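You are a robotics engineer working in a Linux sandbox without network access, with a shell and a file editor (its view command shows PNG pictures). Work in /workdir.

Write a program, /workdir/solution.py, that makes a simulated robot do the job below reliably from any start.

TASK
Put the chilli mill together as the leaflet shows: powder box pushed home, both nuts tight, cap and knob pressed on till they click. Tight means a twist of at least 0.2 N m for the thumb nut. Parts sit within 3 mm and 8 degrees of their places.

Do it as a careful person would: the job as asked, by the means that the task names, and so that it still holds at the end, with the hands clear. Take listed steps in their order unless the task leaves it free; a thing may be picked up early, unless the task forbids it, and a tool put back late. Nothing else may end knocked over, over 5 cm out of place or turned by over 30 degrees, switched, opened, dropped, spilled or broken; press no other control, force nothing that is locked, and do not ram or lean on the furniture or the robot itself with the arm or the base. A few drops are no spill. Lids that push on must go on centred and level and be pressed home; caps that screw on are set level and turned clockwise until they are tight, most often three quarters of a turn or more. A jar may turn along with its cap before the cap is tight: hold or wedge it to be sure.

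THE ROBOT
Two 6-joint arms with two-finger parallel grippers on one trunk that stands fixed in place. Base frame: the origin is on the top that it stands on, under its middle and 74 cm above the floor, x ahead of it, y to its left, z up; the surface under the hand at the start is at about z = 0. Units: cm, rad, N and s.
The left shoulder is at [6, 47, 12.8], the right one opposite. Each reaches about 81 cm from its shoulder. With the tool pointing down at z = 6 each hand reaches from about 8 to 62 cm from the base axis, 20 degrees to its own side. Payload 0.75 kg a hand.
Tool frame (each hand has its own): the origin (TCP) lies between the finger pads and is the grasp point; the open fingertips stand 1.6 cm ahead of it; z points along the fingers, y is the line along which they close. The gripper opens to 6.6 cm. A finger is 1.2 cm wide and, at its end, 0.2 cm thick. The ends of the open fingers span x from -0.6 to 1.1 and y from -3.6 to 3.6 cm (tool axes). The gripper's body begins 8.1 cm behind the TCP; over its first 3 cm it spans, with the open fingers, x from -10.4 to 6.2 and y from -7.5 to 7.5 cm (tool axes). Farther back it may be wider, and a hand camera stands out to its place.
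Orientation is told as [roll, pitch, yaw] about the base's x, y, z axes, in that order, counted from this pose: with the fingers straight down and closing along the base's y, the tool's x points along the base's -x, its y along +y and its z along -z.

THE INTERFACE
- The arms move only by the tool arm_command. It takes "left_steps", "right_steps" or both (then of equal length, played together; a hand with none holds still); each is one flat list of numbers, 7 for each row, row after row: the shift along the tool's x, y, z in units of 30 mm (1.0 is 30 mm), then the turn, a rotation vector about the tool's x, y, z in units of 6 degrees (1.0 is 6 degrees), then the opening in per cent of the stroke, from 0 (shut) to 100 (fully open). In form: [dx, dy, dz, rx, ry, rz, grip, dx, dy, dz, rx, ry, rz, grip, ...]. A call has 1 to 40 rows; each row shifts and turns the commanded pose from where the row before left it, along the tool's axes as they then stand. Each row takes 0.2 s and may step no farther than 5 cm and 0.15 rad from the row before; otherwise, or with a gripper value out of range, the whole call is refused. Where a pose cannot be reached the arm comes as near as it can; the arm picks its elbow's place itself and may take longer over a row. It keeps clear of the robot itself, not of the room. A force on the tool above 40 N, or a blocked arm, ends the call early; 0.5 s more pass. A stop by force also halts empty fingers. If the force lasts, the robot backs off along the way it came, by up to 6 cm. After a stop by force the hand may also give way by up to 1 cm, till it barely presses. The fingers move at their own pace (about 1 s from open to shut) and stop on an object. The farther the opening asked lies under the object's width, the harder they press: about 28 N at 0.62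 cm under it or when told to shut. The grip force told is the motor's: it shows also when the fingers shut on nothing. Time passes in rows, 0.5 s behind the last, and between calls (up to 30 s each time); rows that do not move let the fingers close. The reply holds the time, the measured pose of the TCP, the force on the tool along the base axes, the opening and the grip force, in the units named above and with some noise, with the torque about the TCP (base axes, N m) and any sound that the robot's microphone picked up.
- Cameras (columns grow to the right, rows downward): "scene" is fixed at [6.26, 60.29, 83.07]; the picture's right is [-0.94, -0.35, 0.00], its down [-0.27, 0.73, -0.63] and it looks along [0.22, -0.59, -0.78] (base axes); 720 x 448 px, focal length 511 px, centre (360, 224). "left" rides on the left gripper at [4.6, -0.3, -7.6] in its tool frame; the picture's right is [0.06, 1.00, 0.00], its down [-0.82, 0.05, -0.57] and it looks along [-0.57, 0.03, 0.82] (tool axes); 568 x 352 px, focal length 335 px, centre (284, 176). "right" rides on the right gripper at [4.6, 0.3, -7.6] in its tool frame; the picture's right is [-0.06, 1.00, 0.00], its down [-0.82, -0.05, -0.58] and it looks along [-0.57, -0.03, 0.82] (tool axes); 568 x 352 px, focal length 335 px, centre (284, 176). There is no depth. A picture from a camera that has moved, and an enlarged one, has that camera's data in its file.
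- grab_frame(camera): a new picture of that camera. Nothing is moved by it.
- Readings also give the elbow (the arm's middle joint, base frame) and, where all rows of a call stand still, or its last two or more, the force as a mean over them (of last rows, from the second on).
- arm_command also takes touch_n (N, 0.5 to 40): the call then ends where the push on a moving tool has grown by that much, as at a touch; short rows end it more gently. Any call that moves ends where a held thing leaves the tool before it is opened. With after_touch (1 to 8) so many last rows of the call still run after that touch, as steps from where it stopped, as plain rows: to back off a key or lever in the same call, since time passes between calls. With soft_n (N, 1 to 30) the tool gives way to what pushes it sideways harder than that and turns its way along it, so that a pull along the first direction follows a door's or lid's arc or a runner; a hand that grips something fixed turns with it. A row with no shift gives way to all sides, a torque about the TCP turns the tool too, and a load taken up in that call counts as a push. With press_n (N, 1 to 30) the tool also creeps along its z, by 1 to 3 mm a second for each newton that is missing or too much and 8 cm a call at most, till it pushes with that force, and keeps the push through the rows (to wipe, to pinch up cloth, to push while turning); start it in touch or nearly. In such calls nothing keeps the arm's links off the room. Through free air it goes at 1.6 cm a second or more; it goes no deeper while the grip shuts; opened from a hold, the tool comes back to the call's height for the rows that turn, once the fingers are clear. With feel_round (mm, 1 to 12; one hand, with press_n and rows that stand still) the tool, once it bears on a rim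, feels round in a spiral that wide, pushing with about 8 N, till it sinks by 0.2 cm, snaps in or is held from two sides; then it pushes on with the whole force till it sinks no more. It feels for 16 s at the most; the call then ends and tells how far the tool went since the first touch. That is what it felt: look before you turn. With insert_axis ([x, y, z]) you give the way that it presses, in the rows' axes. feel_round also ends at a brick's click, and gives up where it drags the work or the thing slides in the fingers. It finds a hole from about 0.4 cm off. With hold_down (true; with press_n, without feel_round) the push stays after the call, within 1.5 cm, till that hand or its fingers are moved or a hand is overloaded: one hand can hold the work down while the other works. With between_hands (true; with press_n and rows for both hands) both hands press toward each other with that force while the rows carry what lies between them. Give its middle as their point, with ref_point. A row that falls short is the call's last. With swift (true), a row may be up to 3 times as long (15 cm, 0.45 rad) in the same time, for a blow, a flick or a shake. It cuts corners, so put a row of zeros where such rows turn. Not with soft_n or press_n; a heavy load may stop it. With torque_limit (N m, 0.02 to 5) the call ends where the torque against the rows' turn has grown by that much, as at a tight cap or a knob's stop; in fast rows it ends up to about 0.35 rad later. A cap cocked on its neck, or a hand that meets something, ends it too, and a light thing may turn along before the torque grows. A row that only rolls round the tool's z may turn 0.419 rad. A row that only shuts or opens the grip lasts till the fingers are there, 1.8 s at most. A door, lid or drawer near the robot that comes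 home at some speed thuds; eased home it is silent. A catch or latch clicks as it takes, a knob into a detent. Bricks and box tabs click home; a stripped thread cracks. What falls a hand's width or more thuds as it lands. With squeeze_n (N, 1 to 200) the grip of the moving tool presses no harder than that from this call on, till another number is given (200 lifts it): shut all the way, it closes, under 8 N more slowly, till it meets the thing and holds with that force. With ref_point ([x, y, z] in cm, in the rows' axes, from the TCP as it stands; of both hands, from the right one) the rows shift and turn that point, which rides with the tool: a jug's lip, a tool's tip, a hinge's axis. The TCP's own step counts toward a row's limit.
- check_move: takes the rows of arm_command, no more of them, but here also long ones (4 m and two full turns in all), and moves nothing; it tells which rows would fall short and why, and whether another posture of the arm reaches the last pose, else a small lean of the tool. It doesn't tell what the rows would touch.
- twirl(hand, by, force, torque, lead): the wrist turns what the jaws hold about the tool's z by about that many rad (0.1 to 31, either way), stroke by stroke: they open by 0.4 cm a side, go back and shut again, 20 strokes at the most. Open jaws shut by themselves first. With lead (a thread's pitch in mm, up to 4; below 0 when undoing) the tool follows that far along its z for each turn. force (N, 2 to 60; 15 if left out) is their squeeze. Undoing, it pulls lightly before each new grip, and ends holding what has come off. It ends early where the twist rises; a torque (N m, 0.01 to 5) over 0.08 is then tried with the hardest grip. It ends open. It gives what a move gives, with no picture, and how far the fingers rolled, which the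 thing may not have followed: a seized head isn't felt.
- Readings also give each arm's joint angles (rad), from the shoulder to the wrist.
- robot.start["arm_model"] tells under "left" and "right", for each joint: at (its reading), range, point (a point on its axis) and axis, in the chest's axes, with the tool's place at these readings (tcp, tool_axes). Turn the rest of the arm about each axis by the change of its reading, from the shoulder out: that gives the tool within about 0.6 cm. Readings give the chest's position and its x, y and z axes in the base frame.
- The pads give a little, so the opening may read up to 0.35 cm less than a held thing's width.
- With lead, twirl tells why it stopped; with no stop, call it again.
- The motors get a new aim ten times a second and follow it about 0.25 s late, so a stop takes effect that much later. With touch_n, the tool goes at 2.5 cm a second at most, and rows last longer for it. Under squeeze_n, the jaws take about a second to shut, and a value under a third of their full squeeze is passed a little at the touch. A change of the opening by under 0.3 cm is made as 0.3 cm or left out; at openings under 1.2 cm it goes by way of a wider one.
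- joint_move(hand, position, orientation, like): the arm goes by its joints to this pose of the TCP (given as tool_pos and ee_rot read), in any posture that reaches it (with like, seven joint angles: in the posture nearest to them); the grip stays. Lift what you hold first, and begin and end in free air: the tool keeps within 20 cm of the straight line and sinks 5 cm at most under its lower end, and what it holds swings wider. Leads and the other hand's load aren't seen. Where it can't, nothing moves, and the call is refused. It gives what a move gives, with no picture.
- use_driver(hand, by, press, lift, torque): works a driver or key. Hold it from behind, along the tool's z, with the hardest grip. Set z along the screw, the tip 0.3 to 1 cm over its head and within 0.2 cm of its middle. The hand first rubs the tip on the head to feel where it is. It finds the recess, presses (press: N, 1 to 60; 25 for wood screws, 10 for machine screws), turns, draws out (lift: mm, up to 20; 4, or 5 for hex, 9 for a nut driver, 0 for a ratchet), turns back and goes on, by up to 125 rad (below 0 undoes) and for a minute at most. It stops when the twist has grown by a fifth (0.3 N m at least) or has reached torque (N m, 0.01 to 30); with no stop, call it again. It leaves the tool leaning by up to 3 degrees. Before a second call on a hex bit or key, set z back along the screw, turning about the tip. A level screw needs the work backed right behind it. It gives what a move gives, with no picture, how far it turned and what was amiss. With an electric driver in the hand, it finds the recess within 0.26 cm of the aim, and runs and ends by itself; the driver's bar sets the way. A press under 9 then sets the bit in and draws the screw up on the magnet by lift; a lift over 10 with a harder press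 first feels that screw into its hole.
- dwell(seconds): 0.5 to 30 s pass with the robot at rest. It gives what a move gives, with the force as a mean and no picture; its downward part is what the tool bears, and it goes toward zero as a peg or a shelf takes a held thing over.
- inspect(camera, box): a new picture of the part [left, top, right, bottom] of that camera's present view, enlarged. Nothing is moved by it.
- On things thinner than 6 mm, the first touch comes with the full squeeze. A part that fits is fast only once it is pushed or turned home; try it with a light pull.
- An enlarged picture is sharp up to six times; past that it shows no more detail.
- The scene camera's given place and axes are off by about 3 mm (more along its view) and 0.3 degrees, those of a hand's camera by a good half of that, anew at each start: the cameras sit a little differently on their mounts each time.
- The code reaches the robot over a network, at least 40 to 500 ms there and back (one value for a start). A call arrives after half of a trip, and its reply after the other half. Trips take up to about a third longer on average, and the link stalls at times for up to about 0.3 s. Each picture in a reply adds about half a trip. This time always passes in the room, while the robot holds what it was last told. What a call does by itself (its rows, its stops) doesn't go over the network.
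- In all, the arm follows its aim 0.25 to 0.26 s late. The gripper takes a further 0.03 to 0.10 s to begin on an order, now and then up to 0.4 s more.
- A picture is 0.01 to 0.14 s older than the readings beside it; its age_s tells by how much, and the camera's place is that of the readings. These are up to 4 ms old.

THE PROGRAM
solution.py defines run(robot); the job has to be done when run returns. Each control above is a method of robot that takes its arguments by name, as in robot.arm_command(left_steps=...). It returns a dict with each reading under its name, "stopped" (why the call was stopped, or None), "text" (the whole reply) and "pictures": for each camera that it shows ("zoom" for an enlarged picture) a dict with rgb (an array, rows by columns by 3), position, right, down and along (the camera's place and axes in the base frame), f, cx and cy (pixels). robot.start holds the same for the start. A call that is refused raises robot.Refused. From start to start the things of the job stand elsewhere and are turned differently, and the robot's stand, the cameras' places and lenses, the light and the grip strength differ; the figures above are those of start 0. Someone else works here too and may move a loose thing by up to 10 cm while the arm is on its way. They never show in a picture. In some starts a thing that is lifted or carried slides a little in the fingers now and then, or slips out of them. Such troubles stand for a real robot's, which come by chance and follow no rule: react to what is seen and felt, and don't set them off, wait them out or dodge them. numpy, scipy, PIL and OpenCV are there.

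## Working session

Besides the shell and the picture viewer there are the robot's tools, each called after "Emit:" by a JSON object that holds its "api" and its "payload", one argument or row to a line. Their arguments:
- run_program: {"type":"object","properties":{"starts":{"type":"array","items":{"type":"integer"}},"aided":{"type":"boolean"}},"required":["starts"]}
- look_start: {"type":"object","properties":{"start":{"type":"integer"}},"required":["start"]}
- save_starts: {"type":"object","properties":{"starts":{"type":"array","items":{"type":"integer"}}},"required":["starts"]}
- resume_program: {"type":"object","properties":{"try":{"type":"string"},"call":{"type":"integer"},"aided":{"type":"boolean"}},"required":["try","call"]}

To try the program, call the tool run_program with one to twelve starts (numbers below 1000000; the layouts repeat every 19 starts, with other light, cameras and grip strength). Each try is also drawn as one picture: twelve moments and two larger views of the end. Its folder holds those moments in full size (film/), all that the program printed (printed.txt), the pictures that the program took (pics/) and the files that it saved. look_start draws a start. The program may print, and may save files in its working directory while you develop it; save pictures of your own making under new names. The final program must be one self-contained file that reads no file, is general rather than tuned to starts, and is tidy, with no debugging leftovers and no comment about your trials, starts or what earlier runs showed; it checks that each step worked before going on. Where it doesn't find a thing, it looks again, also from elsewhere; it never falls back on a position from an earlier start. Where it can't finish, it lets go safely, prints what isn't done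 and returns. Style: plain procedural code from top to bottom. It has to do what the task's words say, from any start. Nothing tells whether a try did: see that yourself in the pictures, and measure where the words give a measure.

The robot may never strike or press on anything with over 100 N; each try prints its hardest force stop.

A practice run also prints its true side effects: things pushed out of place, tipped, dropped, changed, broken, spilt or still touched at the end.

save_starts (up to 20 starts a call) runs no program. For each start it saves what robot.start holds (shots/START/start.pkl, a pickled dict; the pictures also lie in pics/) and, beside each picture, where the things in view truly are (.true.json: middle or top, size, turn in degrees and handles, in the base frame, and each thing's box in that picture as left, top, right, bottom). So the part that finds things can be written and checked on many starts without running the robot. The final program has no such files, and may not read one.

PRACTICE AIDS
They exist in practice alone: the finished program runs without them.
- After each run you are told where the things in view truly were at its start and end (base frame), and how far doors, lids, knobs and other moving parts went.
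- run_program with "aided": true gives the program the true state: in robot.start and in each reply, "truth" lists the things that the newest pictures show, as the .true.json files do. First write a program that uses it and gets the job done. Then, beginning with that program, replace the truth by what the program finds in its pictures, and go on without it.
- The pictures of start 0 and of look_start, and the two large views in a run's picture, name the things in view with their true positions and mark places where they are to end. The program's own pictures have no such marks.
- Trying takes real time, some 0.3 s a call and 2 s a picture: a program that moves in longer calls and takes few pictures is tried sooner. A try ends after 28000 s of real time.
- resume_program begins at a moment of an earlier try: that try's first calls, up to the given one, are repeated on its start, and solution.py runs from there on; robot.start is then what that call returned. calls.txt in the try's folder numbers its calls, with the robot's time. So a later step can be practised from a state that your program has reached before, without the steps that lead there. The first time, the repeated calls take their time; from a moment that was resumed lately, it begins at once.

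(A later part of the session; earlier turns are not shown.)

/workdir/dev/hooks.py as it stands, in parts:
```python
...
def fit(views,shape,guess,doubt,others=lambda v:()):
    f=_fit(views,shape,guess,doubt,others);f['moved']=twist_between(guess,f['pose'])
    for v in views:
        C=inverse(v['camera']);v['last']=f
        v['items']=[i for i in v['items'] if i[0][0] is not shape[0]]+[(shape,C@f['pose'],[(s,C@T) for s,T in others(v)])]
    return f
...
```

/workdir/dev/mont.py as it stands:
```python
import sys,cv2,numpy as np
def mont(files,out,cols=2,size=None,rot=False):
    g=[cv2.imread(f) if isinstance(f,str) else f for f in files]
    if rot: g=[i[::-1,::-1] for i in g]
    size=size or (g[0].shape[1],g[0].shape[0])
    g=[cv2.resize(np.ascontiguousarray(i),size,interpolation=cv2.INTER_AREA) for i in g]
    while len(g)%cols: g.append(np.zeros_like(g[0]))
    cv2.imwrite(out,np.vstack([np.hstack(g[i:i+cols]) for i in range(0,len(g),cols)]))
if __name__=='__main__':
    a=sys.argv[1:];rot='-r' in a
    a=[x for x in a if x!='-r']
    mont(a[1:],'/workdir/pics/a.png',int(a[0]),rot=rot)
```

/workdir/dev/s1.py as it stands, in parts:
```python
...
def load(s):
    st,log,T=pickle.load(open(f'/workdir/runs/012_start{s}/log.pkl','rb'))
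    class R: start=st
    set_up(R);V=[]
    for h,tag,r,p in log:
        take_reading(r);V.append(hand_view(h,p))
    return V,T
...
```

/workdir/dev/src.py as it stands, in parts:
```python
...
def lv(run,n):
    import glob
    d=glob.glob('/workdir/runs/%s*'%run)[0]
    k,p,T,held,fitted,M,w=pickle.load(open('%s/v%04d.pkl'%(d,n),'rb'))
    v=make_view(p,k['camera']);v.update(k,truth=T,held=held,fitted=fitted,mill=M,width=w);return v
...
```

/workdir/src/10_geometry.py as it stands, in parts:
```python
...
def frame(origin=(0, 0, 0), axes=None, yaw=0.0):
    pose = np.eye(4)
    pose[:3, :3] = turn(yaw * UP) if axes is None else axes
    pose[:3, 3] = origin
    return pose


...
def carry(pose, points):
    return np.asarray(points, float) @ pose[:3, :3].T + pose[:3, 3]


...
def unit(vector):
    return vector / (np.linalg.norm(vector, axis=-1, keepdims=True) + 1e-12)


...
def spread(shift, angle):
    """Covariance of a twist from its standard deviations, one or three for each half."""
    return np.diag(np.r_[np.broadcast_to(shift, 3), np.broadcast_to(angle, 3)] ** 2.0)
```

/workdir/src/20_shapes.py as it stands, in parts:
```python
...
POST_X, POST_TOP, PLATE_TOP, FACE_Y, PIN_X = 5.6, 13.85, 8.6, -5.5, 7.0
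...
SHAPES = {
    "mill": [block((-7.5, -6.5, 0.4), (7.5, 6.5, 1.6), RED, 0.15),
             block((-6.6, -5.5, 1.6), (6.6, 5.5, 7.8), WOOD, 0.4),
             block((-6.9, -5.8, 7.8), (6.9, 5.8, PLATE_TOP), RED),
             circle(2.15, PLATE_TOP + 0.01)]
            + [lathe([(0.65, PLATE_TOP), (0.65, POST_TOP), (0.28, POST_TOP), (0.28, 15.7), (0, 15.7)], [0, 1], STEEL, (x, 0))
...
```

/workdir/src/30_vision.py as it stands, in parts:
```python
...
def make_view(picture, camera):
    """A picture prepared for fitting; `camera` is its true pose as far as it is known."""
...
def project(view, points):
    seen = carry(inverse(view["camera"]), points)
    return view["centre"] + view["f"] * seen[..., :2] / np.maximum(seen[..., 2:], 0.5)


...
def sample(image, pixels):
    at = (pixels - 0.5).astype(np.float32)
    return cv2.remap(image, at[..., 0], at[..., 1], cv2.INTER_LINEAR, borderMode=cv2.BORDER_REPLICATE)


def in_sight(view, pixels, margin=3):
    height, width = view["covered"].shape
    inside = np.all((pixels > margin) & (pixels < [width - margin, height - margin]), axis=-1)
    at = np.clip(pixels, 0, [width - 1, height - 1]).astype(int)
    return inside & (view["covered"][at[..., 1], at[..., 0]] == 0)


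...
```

```bash
cd /workdir; for s in 1 2 3 9; do echo "--- $s"; cut -c1-200 runs/049_start$s/log.txt; done; cat dev/ov.py; cat dev/src.py
```

```text
--- 1
   6     8   mill l 0.70 148 s3.2 [-1.9   1.49  0.22] (30.96 0.73 0.00 y4.7 t0.1) ([29.8, 2.1, 7.9], -174.0)
   8    12   mill l 0.63 135 s3.0 [-0.1   0.6  -0.48] (30.30 1.25 -0.08 y5.7 t0.2) ([29.8, 2.1, 7.9], -174.0)
  10    14   mill l 0.74 186 s1.7 [ 0.08 -0.09  0.02] (30.23 1.31 0.01 y5.8 t0.4) ([29.8, 2.1, 7.9], -174.0)
  14    21   mill r 0.67 127 s2.4 [-1.59 -1.22 -1.01] (30.50 1.52 0.00 y6.0 t0.3) ([29.8, 2.1, 7.9], -174.0)
  16    25   mill r 0.66 137 s1.7 [-0.57  0.35  0.11] (30.60 1.64 0.02 y6.1 t0.1) ([29.8, 2.1, 7.9], -174.0)
  18    28   mill r 0.68 172 s0.7 [-0.02  0.01  0.06] (30.69 1.62 0.04 y6.2 t0.1) ([29.8, 2.1, 7.9], -174.0)
--- 2
   6     8   mill l 0.70 129 s2.0 [-0.06 -0.    0.36] (37.71 -2.41 0.01 y-49.5 t0.3) ([36.9, -2.2, 7.9], 131.0)
   8    12   mill l 0.62 119 s0.8 [-0.02  0.19  0.  ] (37.51 -2.27 0.01 y-48.9 t0.1) ([36.9, -2.2, 7.9], 131.0)
  10    15   mill l 0.75 194 s1.2 [-0.13  0.06  0.04] (37.35 -2.20 0.03 y-49.1 t0.1) ([36.9, -2.2, 7.9], 131.0)
  14    21   mill r 0.76 150 s2.1 [-1.64 -0.49 -1.1 ] (37.42 -2.21 -0.02 y-48.6 t0.2) ([36.9, -2.2, 7.9], 131.0)
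  16    24   mill r 0.77 174 s1.5 [-0.39  0.22  0.15] (37.36 -2.19 0.03 y-48.8 t0.1) ([36.9, -2.2, 7.9], 131.0)
  18    27   mill r 0.76 181 s0.8 [ 0.05 -0.06  0.02] (37.42 -2.29 0.01 y-48.8 t0.1) ([36.9, -2.2, 7.9], 131.0)
--- 3
   6     8   mill l 0.80 170 s2.1 [-0.01 -0.01 -0.11] (31.96 2.33 0.01 y-58.1 t0.2) ([31.1, 2.4, 7.9], -57.0)
   8    13   mill l 0.80 148 s0.6 [-0.02  0.14 -0.01] (31.84 2.38 0.00 y-57.8 t0.1) ([31.1, 2.4, 7.9], -57.0)
  10    16   mill l 0.86 209 s0.8 [-0.07  0.03  0.07] (31.76 2.43 0.04 y-57.4 t0.1) ([31.1, 2.4, 7.9], -57.0)
  14    23   mill r 0.77 129 s1.4 [-2.26 -0.19 -0.22] (31.60 2.36 0.00 y-57.5 t0.2) ([31.1, 2.4, 7.9], -57.0)
  16    25   mill r 0.76 173 s1.6 [ 0.   -0.34 -0.14] (31.45 2.12 -0.06 y-57.9 t0.1) ([31.1, 2.4, 7.9], -57.0)
  18    28   mill r 0.83 205 s1.2 [ 0.08 -0.18  0.11] (31.50 2.16 0.06 y-58.4 t0.0) ([31.1, 2.4, 7.9], -57.0)
--- 9
   6    10   mill l 0.60 113 s5.5 [-0.17  3.85  0.13] (31.81 1.12 0.01 y-6.7 t0.1) ([31.2, 2.5, 7.9], -7.0)
   8    15   mill l 0.74 167 s2.1 [ 0.5   0.17 -0.16] (31.58 1.53 -0.02 y-7.0 t0.2) ([31.2, 2.5, 7.9], -7.0)
  10    19   mill l 0.72 177 s0.9 [ 0.05 -0.06 -0.03] (31.53 1.60 -0.02 y-7.0 t0.2) ([31.2, 2.5, 7.9], -7.0)
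  14    27   mill r 0.68 133 s1.2 [-0.14  1.01 -0.35] (31.66 1.82 -0.00 y-7.1 t0.1) ([31.2, 2.5, 7.9], -7.0)
  16    32   mill r 0.74 167 s1.1 [0.1  0.29 0.14] (31.85 1.96 0.04 y-6.9 t0.1) ([31.2, 2.5, 7.9], -7.0)
  18    36   mill r 0.72 182 s0.8 [ 0.11 -0.09  0.06] (31.87 1.90 0.04 y-7.0 t0.1) ([31.2, 2.5, 7.9], -7.0)
import sys,glob,os
from mont import mont
# ov.py [run] n1 n2 ... : montage of overlays
a=sys.argv[1:];d=sorted(glob.glob('/workdir/runs/*'))[-1]
if a and '_' in a[0]: d='/workdir/runs/'+a.pop(0)
fs=[d+'/o%04d.jpg'%int(x) for x in a] if a else sorted(glob.glob(d+'/o*.jpg'))[-9:]
print([os.path.basename(f) for f in fs]);mont(fs,'/workdir/pics/a.png',3 if len(fs)>4 else 2,rot=True)
import glob,pickle,sys
for _f in sorted(glob.glob('/workdir/src/*.py')): exec(compile(open(_f).read(),_f,'exec'))
np.set_printoptions(precision=2,suppress=True,linewidth=200)
np.seterr(all='ignore')
from mont import mont
def campose(p): return frame(p['position'],square_up(np.stack([p['right'],p['down'],p['along']],1)))
def overlay(view,items,k=1,gap=3):
    im=cv2.resize(np.ascontiguousarray(view['rgb'][...,::-1]),None,fx=k,fy=k,interpolation=cv2.INTER_CUBIC)
    cs,_=cv2.findContours(view['covered'],cv2.RETR_LIST,cv2.CHAIN_APPROX_SIMPLE);cv2.drawContours(im,[c*k for c in cs],-1,(255,100,0),1)
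    for i,(sh,T) in enumerate(items):
        e=visible_edges(view,sh,T,[it for j,it in enumerate(items) if j!=i],gap=gap)
        for a in e['pixels']: im[int(a[1]*k),int(a[0]*k)]=[(0,255,0),(255,255,0),(255,0,255),(0,255,255)][i%4]
    return im
def lv(run,n):
    import glob
    d=glob.glob('/workdir/runs/%s*'%run)[0]
    k,p,T,held,fitted,M,w=pickle.load(open('%s/v%04d.pkl'%(d,n),'rb'))
    v=make_view(p,k['camera']);v.update(k,truth=T,held=held,fitted=fitted,mill=M,width=w);return v
def show(T):
    return '(%.2f %.2f %.2f y%.1f t%.1f)'%(*T[:3,3],np.degrees(yaw_of(T)),np.degrees(tilt_of(T)))
def refine(make,p0,vp,doubt,rounds=4,prior=.15):
    """fit shape parameters p (dict) over views [(view,pose,others)]"""
    p=dict(p0);keys=list(p);vp=[list(x) for x in vp]
    for r in range(rounds):
        N=np.eye(len(keys))/prior**2;b=-N@np.array([p[k]-p0[k] for k in keys]);sh=make(p);shares=[]
        for x in vp:
            v,P=x[0],x[1];oth=x[2] if len(x)>2 else ()
            f=fit([v],sh,P,doubt,lambda v:oth);P=x[1]=f['pose'];shares.append(f['share'])
            e=visible_edges(v,sh,P,oth,gap=3);miss,cl=snap(v,e,5 if r<2 else 3)
            A=np.einsum('ni,nij->nj',e['normals'],pixel_motion(v,e['points'],P[:3,3]));B=[]
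            near=carry(inverse(P),v['camera'][:3,3]);loc=carry(inverse(P),e['points'])
            from scipy.spatial import cKDTree
            def cloud(s): 
                q=[edges_of(so,near,.01) for so in s if so['weight']>0];return np.vstack([a for a,_ in q]),np.vstack([a for _,a in q])
            for k in keys:
                c,t=cloud(make({**p,k:p[k]+.02}));i=cKDTree(c).query(loc)[1];d=c[i]-loc;d-=t[i]*(d*t[i]).sum(1)[:,None]
                B.append(((project(v,carry(P,loc+d))-e['pixels'])*e['normals']).sum(1)/.02)
            B=np.array(B).T;w=e['weights']*cl/(1+(miss/(2.5 if r<2 else 1))**2)**2
            H=np.linalg.inv(A.T@(w[:,None]*A)+np.linalg.inv(doubt));AB=A.T@(w[:,None]*B)
            N+=B.T@(w[:,None]*B)-AB.T@H@AB;b+=B.T@(w*miss)-AB.T@H@(A.T@(w*miss))
        d=np.linalg.solve(N,b)
        for k,x in zip(keys,d): p[k]+=x
    sd=np.sqrt(np.diag(np.linalg.inv(N)))
    print(' '.join('%s=%.3f(%.3f)'%(k,p[k],s) for k,s in zip(keys,sd)),np.array(shares))
    return p,vp
```

```bash
cd /workdir/dev && cat > f1.py <<'E'
from src import *
for s in (1,2,3,9,15,18,0,4,6,8,13,14):
  for n in (6,8,10,14,16,18):
    try: v=lv('049_start%d'%s+('' ),n) if False else None
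    except: pass
    d='/workdir/runs/049_start%d'%s
    k,p,T,held,fitted,M,w=pickle.load(open('%s/v%04d.pkl'%(d,n),'rb'))
    v=make_view(p,k['camera']);v.update(k)
    t=T['chilli mill'];M=frame(t['centre'][:2]+[0],yaw=np.radians(t['yaw']))
    f=fit([v],SHAPES['mill'],M,spread((1.5,1.5,.5),(.03,.03,.05)));M=f['pose']
    out=[]
    for ht in (0,np.pi):
        mill=M@frame(yaw=ht)
        across, up = np.meshgrid(np.linspace(-1, 1, 16), np.linspace(0, 1, 4))
        o=[]
        for x, z, percentile in ((3.2 * across, 5.6 + up, 70), (4.2 * np.sign(across) + 1.8 * across, 3 + 3 * up, 50)):
            points = carry(mill, np.dstack([x, 0 * x + FACE_Y, z]).reshape(-1, 3))
            px=project(v,points);seen=in_sight(v,px)
            c=unit(points.mean(0) - v["camera"][:3, 3]) @ mill[:3, 1]
            o.append((c,seen.mean(),np.percentile(sample(v["tones"], px[None, seen])[0, :, 0], percentile) if seen.any() else 0))
        if o[0][0]>0: out.append('%s cos %.2f seen %.2f %.2f  d %.2f'%('F' if ht==0 else 'B',o[0][0],o[0][1],o[1][1],o[0][2]-o[1][2]))
    print(s,n,'%.2f'%f['share'],out)
E
python3 f1.py; python3 ov.py 049_start3 6 8 10 14 16 18
```

```text
1 6 0.68 []
1 8 0.68 ['F cos 0.20 seen 1.00 1.00  d 0.51']
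1 10 0.78 ['F cos 0.05 seen 1.00 0.94  d 0.10']
1 14 0.67 []
1 16 0.65 ['B cos 0.24 seen 1.00 1.00  d 0.23']
1 18 0.69 ['B cos 0.03 seen 1.00 0.98  d -0.01']
2 6 0.70 ['B cos 0.20 seen 0.94 0.50  d 0.19']
2 8 0.62 ['B cos 0.16 seen 1.00 1.00  d 0.21']
2 10 0.74 ['B cos 0.08 seen 1.00 0.83  d 0.01']
2 14 0.75 ['B cos 0.29 seen 1.00 1.00  d 0.17']
2 16 0.77 ['B cos 0.23 seen 1.00 1.00  d 0.17']
2 18 0.77 ['B cos 0.19 seen 1.00 0.81  d 0.12']
3 6 0.79 ['F cos 0.24 seen 1.00 1.00  d 0.70']
3 8 0.80 ['F cos 0.22 seen 1.00 1.00  d 0.75']
3 10 0.85 ['F cos 0.03 seen 1.00 0.92  d -0.05']
3 14 0.78 ['F cos 0.31 seen 1.00 1.00  d 0.78']
3 16 0.77 ['F cos 0.23 seen 1.00 1.00  d 0.75']
3 18 0.83 ['F cos 0.06 seen 1.00 0.86  d 0.04']
9 6 0.69 []
9 8 0.75 ['B cos 0.21 seen 1.00 1.00  d 0.39']
9 10 0.73 ['B cos 0.00 seen 1.00 0.97  d 0.05']
9 14 0.70 ['F cos 0.03 seen 1.00 1.00  d -0.05']
9 16 0.74 ['F cos 0.24 seen 1.00 1.00  d 0.64']
9 18 0.73 ['F cos 0.05 seen 1.00 0.88  d -0.08']
15 6 0.57 ['B cos 0.16 seen 1.00 1.00  d 0.17']
15 8 0.58 ['B cos 0.11 seen 1.00 1.00  d 0.19']
15 10 0.65 ['B cos 0.01 seen 1.00 0.86  d 0.01']
15 14 0.73 ['B cos 0.23 seen 1.00 1.00  d 0.12']
15 16 0.75 ['B cos 0.23 seen 1.00 1.00  d 0.18']
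15 18 0.75 ['B cos 0.18 seen 1.00 0.86  d 0.13']
18 6 0.86 []
18 8 0.73 ['F cos 0.22 seen 1.00 1.00  d 0.55']
18 10 0.73 []
18 14 0.80 ['B cos 0.07 seen 1.00 0.50  d 0.18']
18 16 0.73 ['B cos 0.23 seen 1.00 1.00  d 0.23']
18 18 0.76 ['B cos 0.07 seen 1.00 0.98  d 0.04']
0 6 0.60 ['B cos 0.28 seen 1.00 1.00  d 0.11']
0 8 0.59 ['B cos 0.24 seen 1.00 1.00  d 0.22']
0 10 0.66 ['B cos 0.05 seen 1.00 0.77  d 0.05']
0 14 0.68 ['B cos 0.25 seen 1.00 1.00  d 0.21']
0 16 0.73 ['B cos 0.66 seen 1.00 1.00  d 0.11']
0 18 0.71 ['B cos 0.07 seen 1.00 0.88  d 0.07']
4 6 0.69 ['F cos 0.44 seen 1.00 1.00  d 0.73']
4 8 0.73 ['F cos 0.44 seen 1.00 1.00  d 0.75']
4 10 0.70 ['F cos 0.09 seen 1.00 0.97  d 0.31']
4 14 0.70 ['F cos 0.40 seen 1.00 1.00  d 0.70']
4 16 0.71 ['F cos 0.24 seen 1.00 1.00  d 0.63']
4 18 0.71 ['F cos 0.07 seen 1.00 0.75  d 0.08']
6 6 0.64 ['F cos 0.09 seen 1.00 1.00  d 0.04']
6 8 0.68 ['B cos 0.22 seen 1.00 1.00  d 0.24']
6 10 0.67 ['B cos 0.02 seen 1.00 0.98  d 0.01']
6 14 0.64 ['F cos 0.21 seen 1.00 1.00  d 0.56']
6 16 0.78 ['F cos 0.46 seen 1.00 1.00  d 0.83']
6 18 0.72 ['F cos 0.20 seen 1.00 0.91  d 0.54']
8 6 0.75 ['F cos 0.30 seen 1.00 1.00  d 0.67']
8 8 0.71 ['F cos 0.24 seen 1.00 1.00  d 0.65']
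8 10 0.78 ['F cos 0.06 seen 1.00 0.81  d 0.07']
8 14 0.69 ['F cos 0.27 seen 1.00 1.00  d 0.61']
8 16 0.70 ['F cos 0.47 seen 1.00 1.00  d 0.82']
8 18 0.64 ['F cos 0.08 seen 1.00 0.88  d 0.01']
13 6 0.79 ['B cos 0.43 seen 1.00 0.73  d 0.14']
13 8 0.68 ['B cos 0.23 seen 1.00 1.00  d 0.18']
13 10 0.79 ['B cos 0.08 seen 1.00 0.92  d 0.14']
13 14 0.62 ['B cos 0.39 seen 0.20 0.50  d 0.13']
13 16 0.80 ['B cos 0.49 seen 1.00 1.00  d 0.12']
13 18 0.63 ['B cos 0.20 seen 1.00 0.64  d 0.03']
14 6 0.54 ['F cos 0.44 seen 1.00 1.00  d 0.72']
14 8 0.58 ['F cos 0.27 seen 1.00 1.00  d 0.63']
14 10 0.65 ['F cos 0.07 seen 1.00 0.89  d 0.13']
14 14 0.73 ['F cos 0.39 seen 0.50 0.50  d 0.75']
14 16 0.77 ['F cos 0.52 seen 1.00 1.00  d 0.81']
14 18 0.63 ['F cos 0.21 seen 1.00 0.81  d 0.48']
['o0006.jpg', 'o0008.jpg', 'o0010.jpg', 'o0014.jpg', 'o0016.jpg', 'o0018.jpg']
```

View /workdir/pics/a.png

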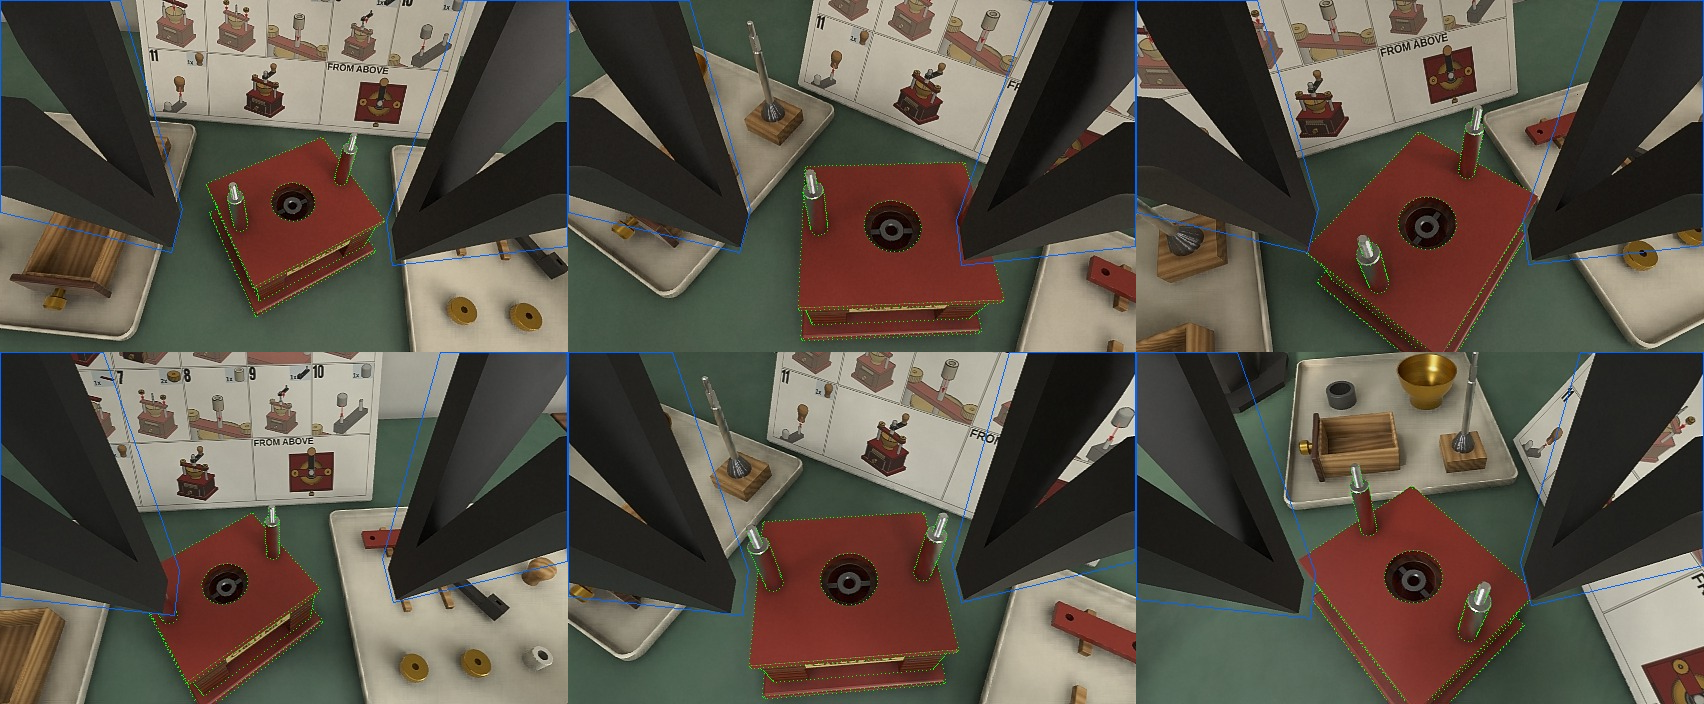

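```bash
cd /workdir && for s in 0 6 8; do echo "--- $s"; cut -c1-190 runs/049_start$s/log.txt | awk '/grip box/{exit} {print}'; done
```

```text
--- 0
   6     8   mill l 0.61 114 s1.6 [ 0.01  0.02 -0.27] (29.97 2.12 -0.02 y80.2 t0.2) ([30.4, 2.6, 7.9], 81.0)
   8    12   mill l 0.61 139 s1.0 [-0.13  0.01  0.06] (29.96 2.30 0.01 y80.4 t0.2) ([30.4, 2.6, 7.9], 81.0)
  10    15   mill l 0.62 151 s1.6 [-0.41  0.11  0.06] (29.76 2.57 0.03 y81.8 t0.2) ([30.4, 2.6, 7.9], 81.0)
  14    22   mill r 0.68 115 s1.3 [ 1.85 -0.16  0.08] (30.13 2.80 0.00 y82.2 t0.2) ([30.4, 2.6, 7.9], 81.0)
  16    25   mill r 0.72 151 s1.9 [-0.06  0.01  0.21] (29.97 2.73 0.03 y81.3 t0.4) ([30.4, 2.6, 7.9], 81.0)
  18    28   mill r 0.71 177 s0.6 [-0.04  0.04  0.08] (29.95 2.78 0.04 y81.8 t0.1) ([30.4, 2.6, 7.9], 81.0)
  22    36   mill l 0.74 98 s0.9 [-0.16 -0.08  0.05] (29.88 2.73 0.03 y81.5 t0.2) ([30.4, 2.6, 7.9], 81.0)
  24    38   mill l 0.81 100 s1.1 [-0.09  0.03  0.04] (29.92 2.77 0.03 y81.5 t0.3) ([30.4, 2.6, 7.9], 81.0)
  28    42    ! arm_command {'touch_n': 8} ["stopped in row 6 (left hand): force changed by as much as was asked; cp now lies on the row's line, as far along as the tool got"]
  57    86   mill l 0.71 83 s1.0 [-0.01  0.03  0.15] (18.42 -0.95 0.10 y170.9 t0.1) ([18.9, -1.0, 7.9], 171.0)
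  60    93   mill r 0.78 172 s0.8 [ 0.24 -0.02 -0.1 ] (18.65 -0.88 -0.04 y171.0 t0.1) ([18.9, -1.0, 7.9], 171.0)
--- 6
   6     8   mill l 0.62 128 s25.3 [-4.46 11.46 -0.66] (30.28 10.12 -0.03 y-1.0 t0.2) ([29.6, 10.3, 7.9], -1.0)
   8    13   mill l 0.68 152 s1.6 [-0.16 -0.01  0.32] (30.39 10.55 0.05 y0.5 t0.1) ([29.6, 10.3, 7.9], -1.0)
  10    16   mill l 0.67 168 s1.2 [-0.01  0.04  0.04] (30.32 10.64 0.03 y0.6 t0.2) ([29.6, 10.3, 7.9], -1.0)
  14    23   mill r 0.64 93 s1.2 [-0.21  0.43 -0.17] (29.83 10.31 -0.01 y-0.4 t0.2) ([29.6, 10.3, 7.9], -1.0)
  16    27   mill r 0.78 166 s1.3 [-0.43  0.03  0.07] (29.68 10.24 0.02 y-0.1 t0.0) ([29.6, 10.3, 7.9], -1.0)
  18    30   mill r 0.73 171 s1.3 [ 0.23  0.08 -0.01] (29.77 10.26 -0.01 y-0.9 t0.1) ([29.6, 10.3, 7.9], -1.0)
  22    37   mill l 0.61 89 s1.0 [-0.03 -0.01  0.14] (29.77 10.17 0.09 y-0.7 t0.1) ([29.6, 10.3, 7.9], -1.0)
  24    39   mill l 0.79 100 s1.8 [0.05 0.09 0.03] (29.76 10.22 0.02 y-0.5 t0.2) ([29.6, 10.3, 7.9], -1.0)
  43    68   mill l 0.86 79 s2.2 [-0.03  0.    0.12] (22.37 9.09 0.12 y-94.6 t0.8) ([22.1, 8.8, 8.0], -95.0)
  55    87   mill l 0.83 75 s2.4 [-0.16 -0.    0.25] (19.88 7.92 0.25 y179.4 t0.6) ([19.6, 7.7, 8.1], 179.0)
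  57    89   mill l 0.73 67 s2.7 [-0.06 -0.11  0.33] (19.09 6.91 0.33 y178.9 t0.5) ([18.8, 6.7, 8.1], 179.0)
  59    90   mill l 0.63 59 s3.5 [-0.01 -0.01  0.43] (18.45 5.61 0.34 y177.9 t0.3) ([18.1, 5.4, 8.2], 178.0)
  61    92   mill l 0.60 56 s3.1 [ 0.03 -0.01  0.37] (18.39 4.17 0.30 y177.4 t0.3) ([18.1, 4.0, 8.2], 177.0)
  63    94   mill l 0.66 62 s2.1 [0.   0.09 0.24] (18.54 3.09 0.24 y175.9 t0.2) ([18.2, 2.9, 8.2], 176.0)
  67    99   mill l 0.82 86 s1.3 [ 0.   -0.04 -0.16] (18.54 3.02 -0.13 y176.3 t0.2) ([18.2, 3.0, 7.9], 177.0)
  70   110   mill r 0.81 174 s0.5 [-0.22 -0.1  -0.01] (18.30 2.94 0.00 y176.4 t0.0) ([18.2, 3.0, 7.9], 177.0)
--- 8
   6     8   mill l 0.74 158 s2.4 [ 0.13  0.01 -0.75] (30.46 3.58 -0.01 y79.5 t0.3) ([30.7, 3.5, 7.9], -98.0)
   8    12   mill l 0.74 168 s1.0 [-0.15 -0.07  0.06] (30.58 3.48 0.01 y79.1 t0.2) ([30.7, 3.5, 7.9], -98.0)
  10    15   mill l 0.77 191 s1.4 [-0.44 -0.08  0.02] (30.37 3.62 0.02 y80.0 t0.1) ([30.7, 3.5, 7.9], -98.0)
  14    22   mill r 0.69 112 s1.6 [ 1.23 -0.56 -0.37] (30.55 3.64 -0.05 y81.1 t0.3) ([30.7, 3.5, 7.9], -98.0)
  16    24   mill r 0.71 129 s1.4 [-0.11  0.16  0.08] (30.57 3.69 0.01 y81.4 t0.1) ([30.7, 3.5, 7.9], -98.0)
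  18    27   mill r 0.64 157 s1.0 [-0.02  0.06  0.  ] (30.59 3.75 -0.00 y-97.9 t0.1) ([30.7, 3.5, 7.9], -98.0)
  22    34   mill l 0.83 107 s0.6 [-0.05  0.05  0.01] (30.60 3.74 0.01 y-98.3 t0.1) ([30.7, 3.5, 7.9], -98.0)
  24    36   mill l 0.83 99 s1.1 [ 0.02 -0.15  0.01] (30.61 3.63 0.00 y-98.3 t0.2) ([30.7, 3.5, 7.9], -98.0)
  27    38    ! arm_command {'touch_n': 8} ["stopped in row 6 (left hand): force changed by as much as was asked; cp now lies on the row's line, as far along as the tool got"]
  62    85   mill l 0.84 70 s1.1 [0.1  0.18 0.15] (18.19 -0.82 0.11 y167.8 t0.0) ([18.4, -1.0, 7.9], 168.0)
  65    92   mill r 0.72 158 s1.0 [ 0.09 -0.03 -0.16] (18.29 -0.70 -0.06 y168.0 t0.1) ([18.4, -1.0, 7.9], 168.0)
```

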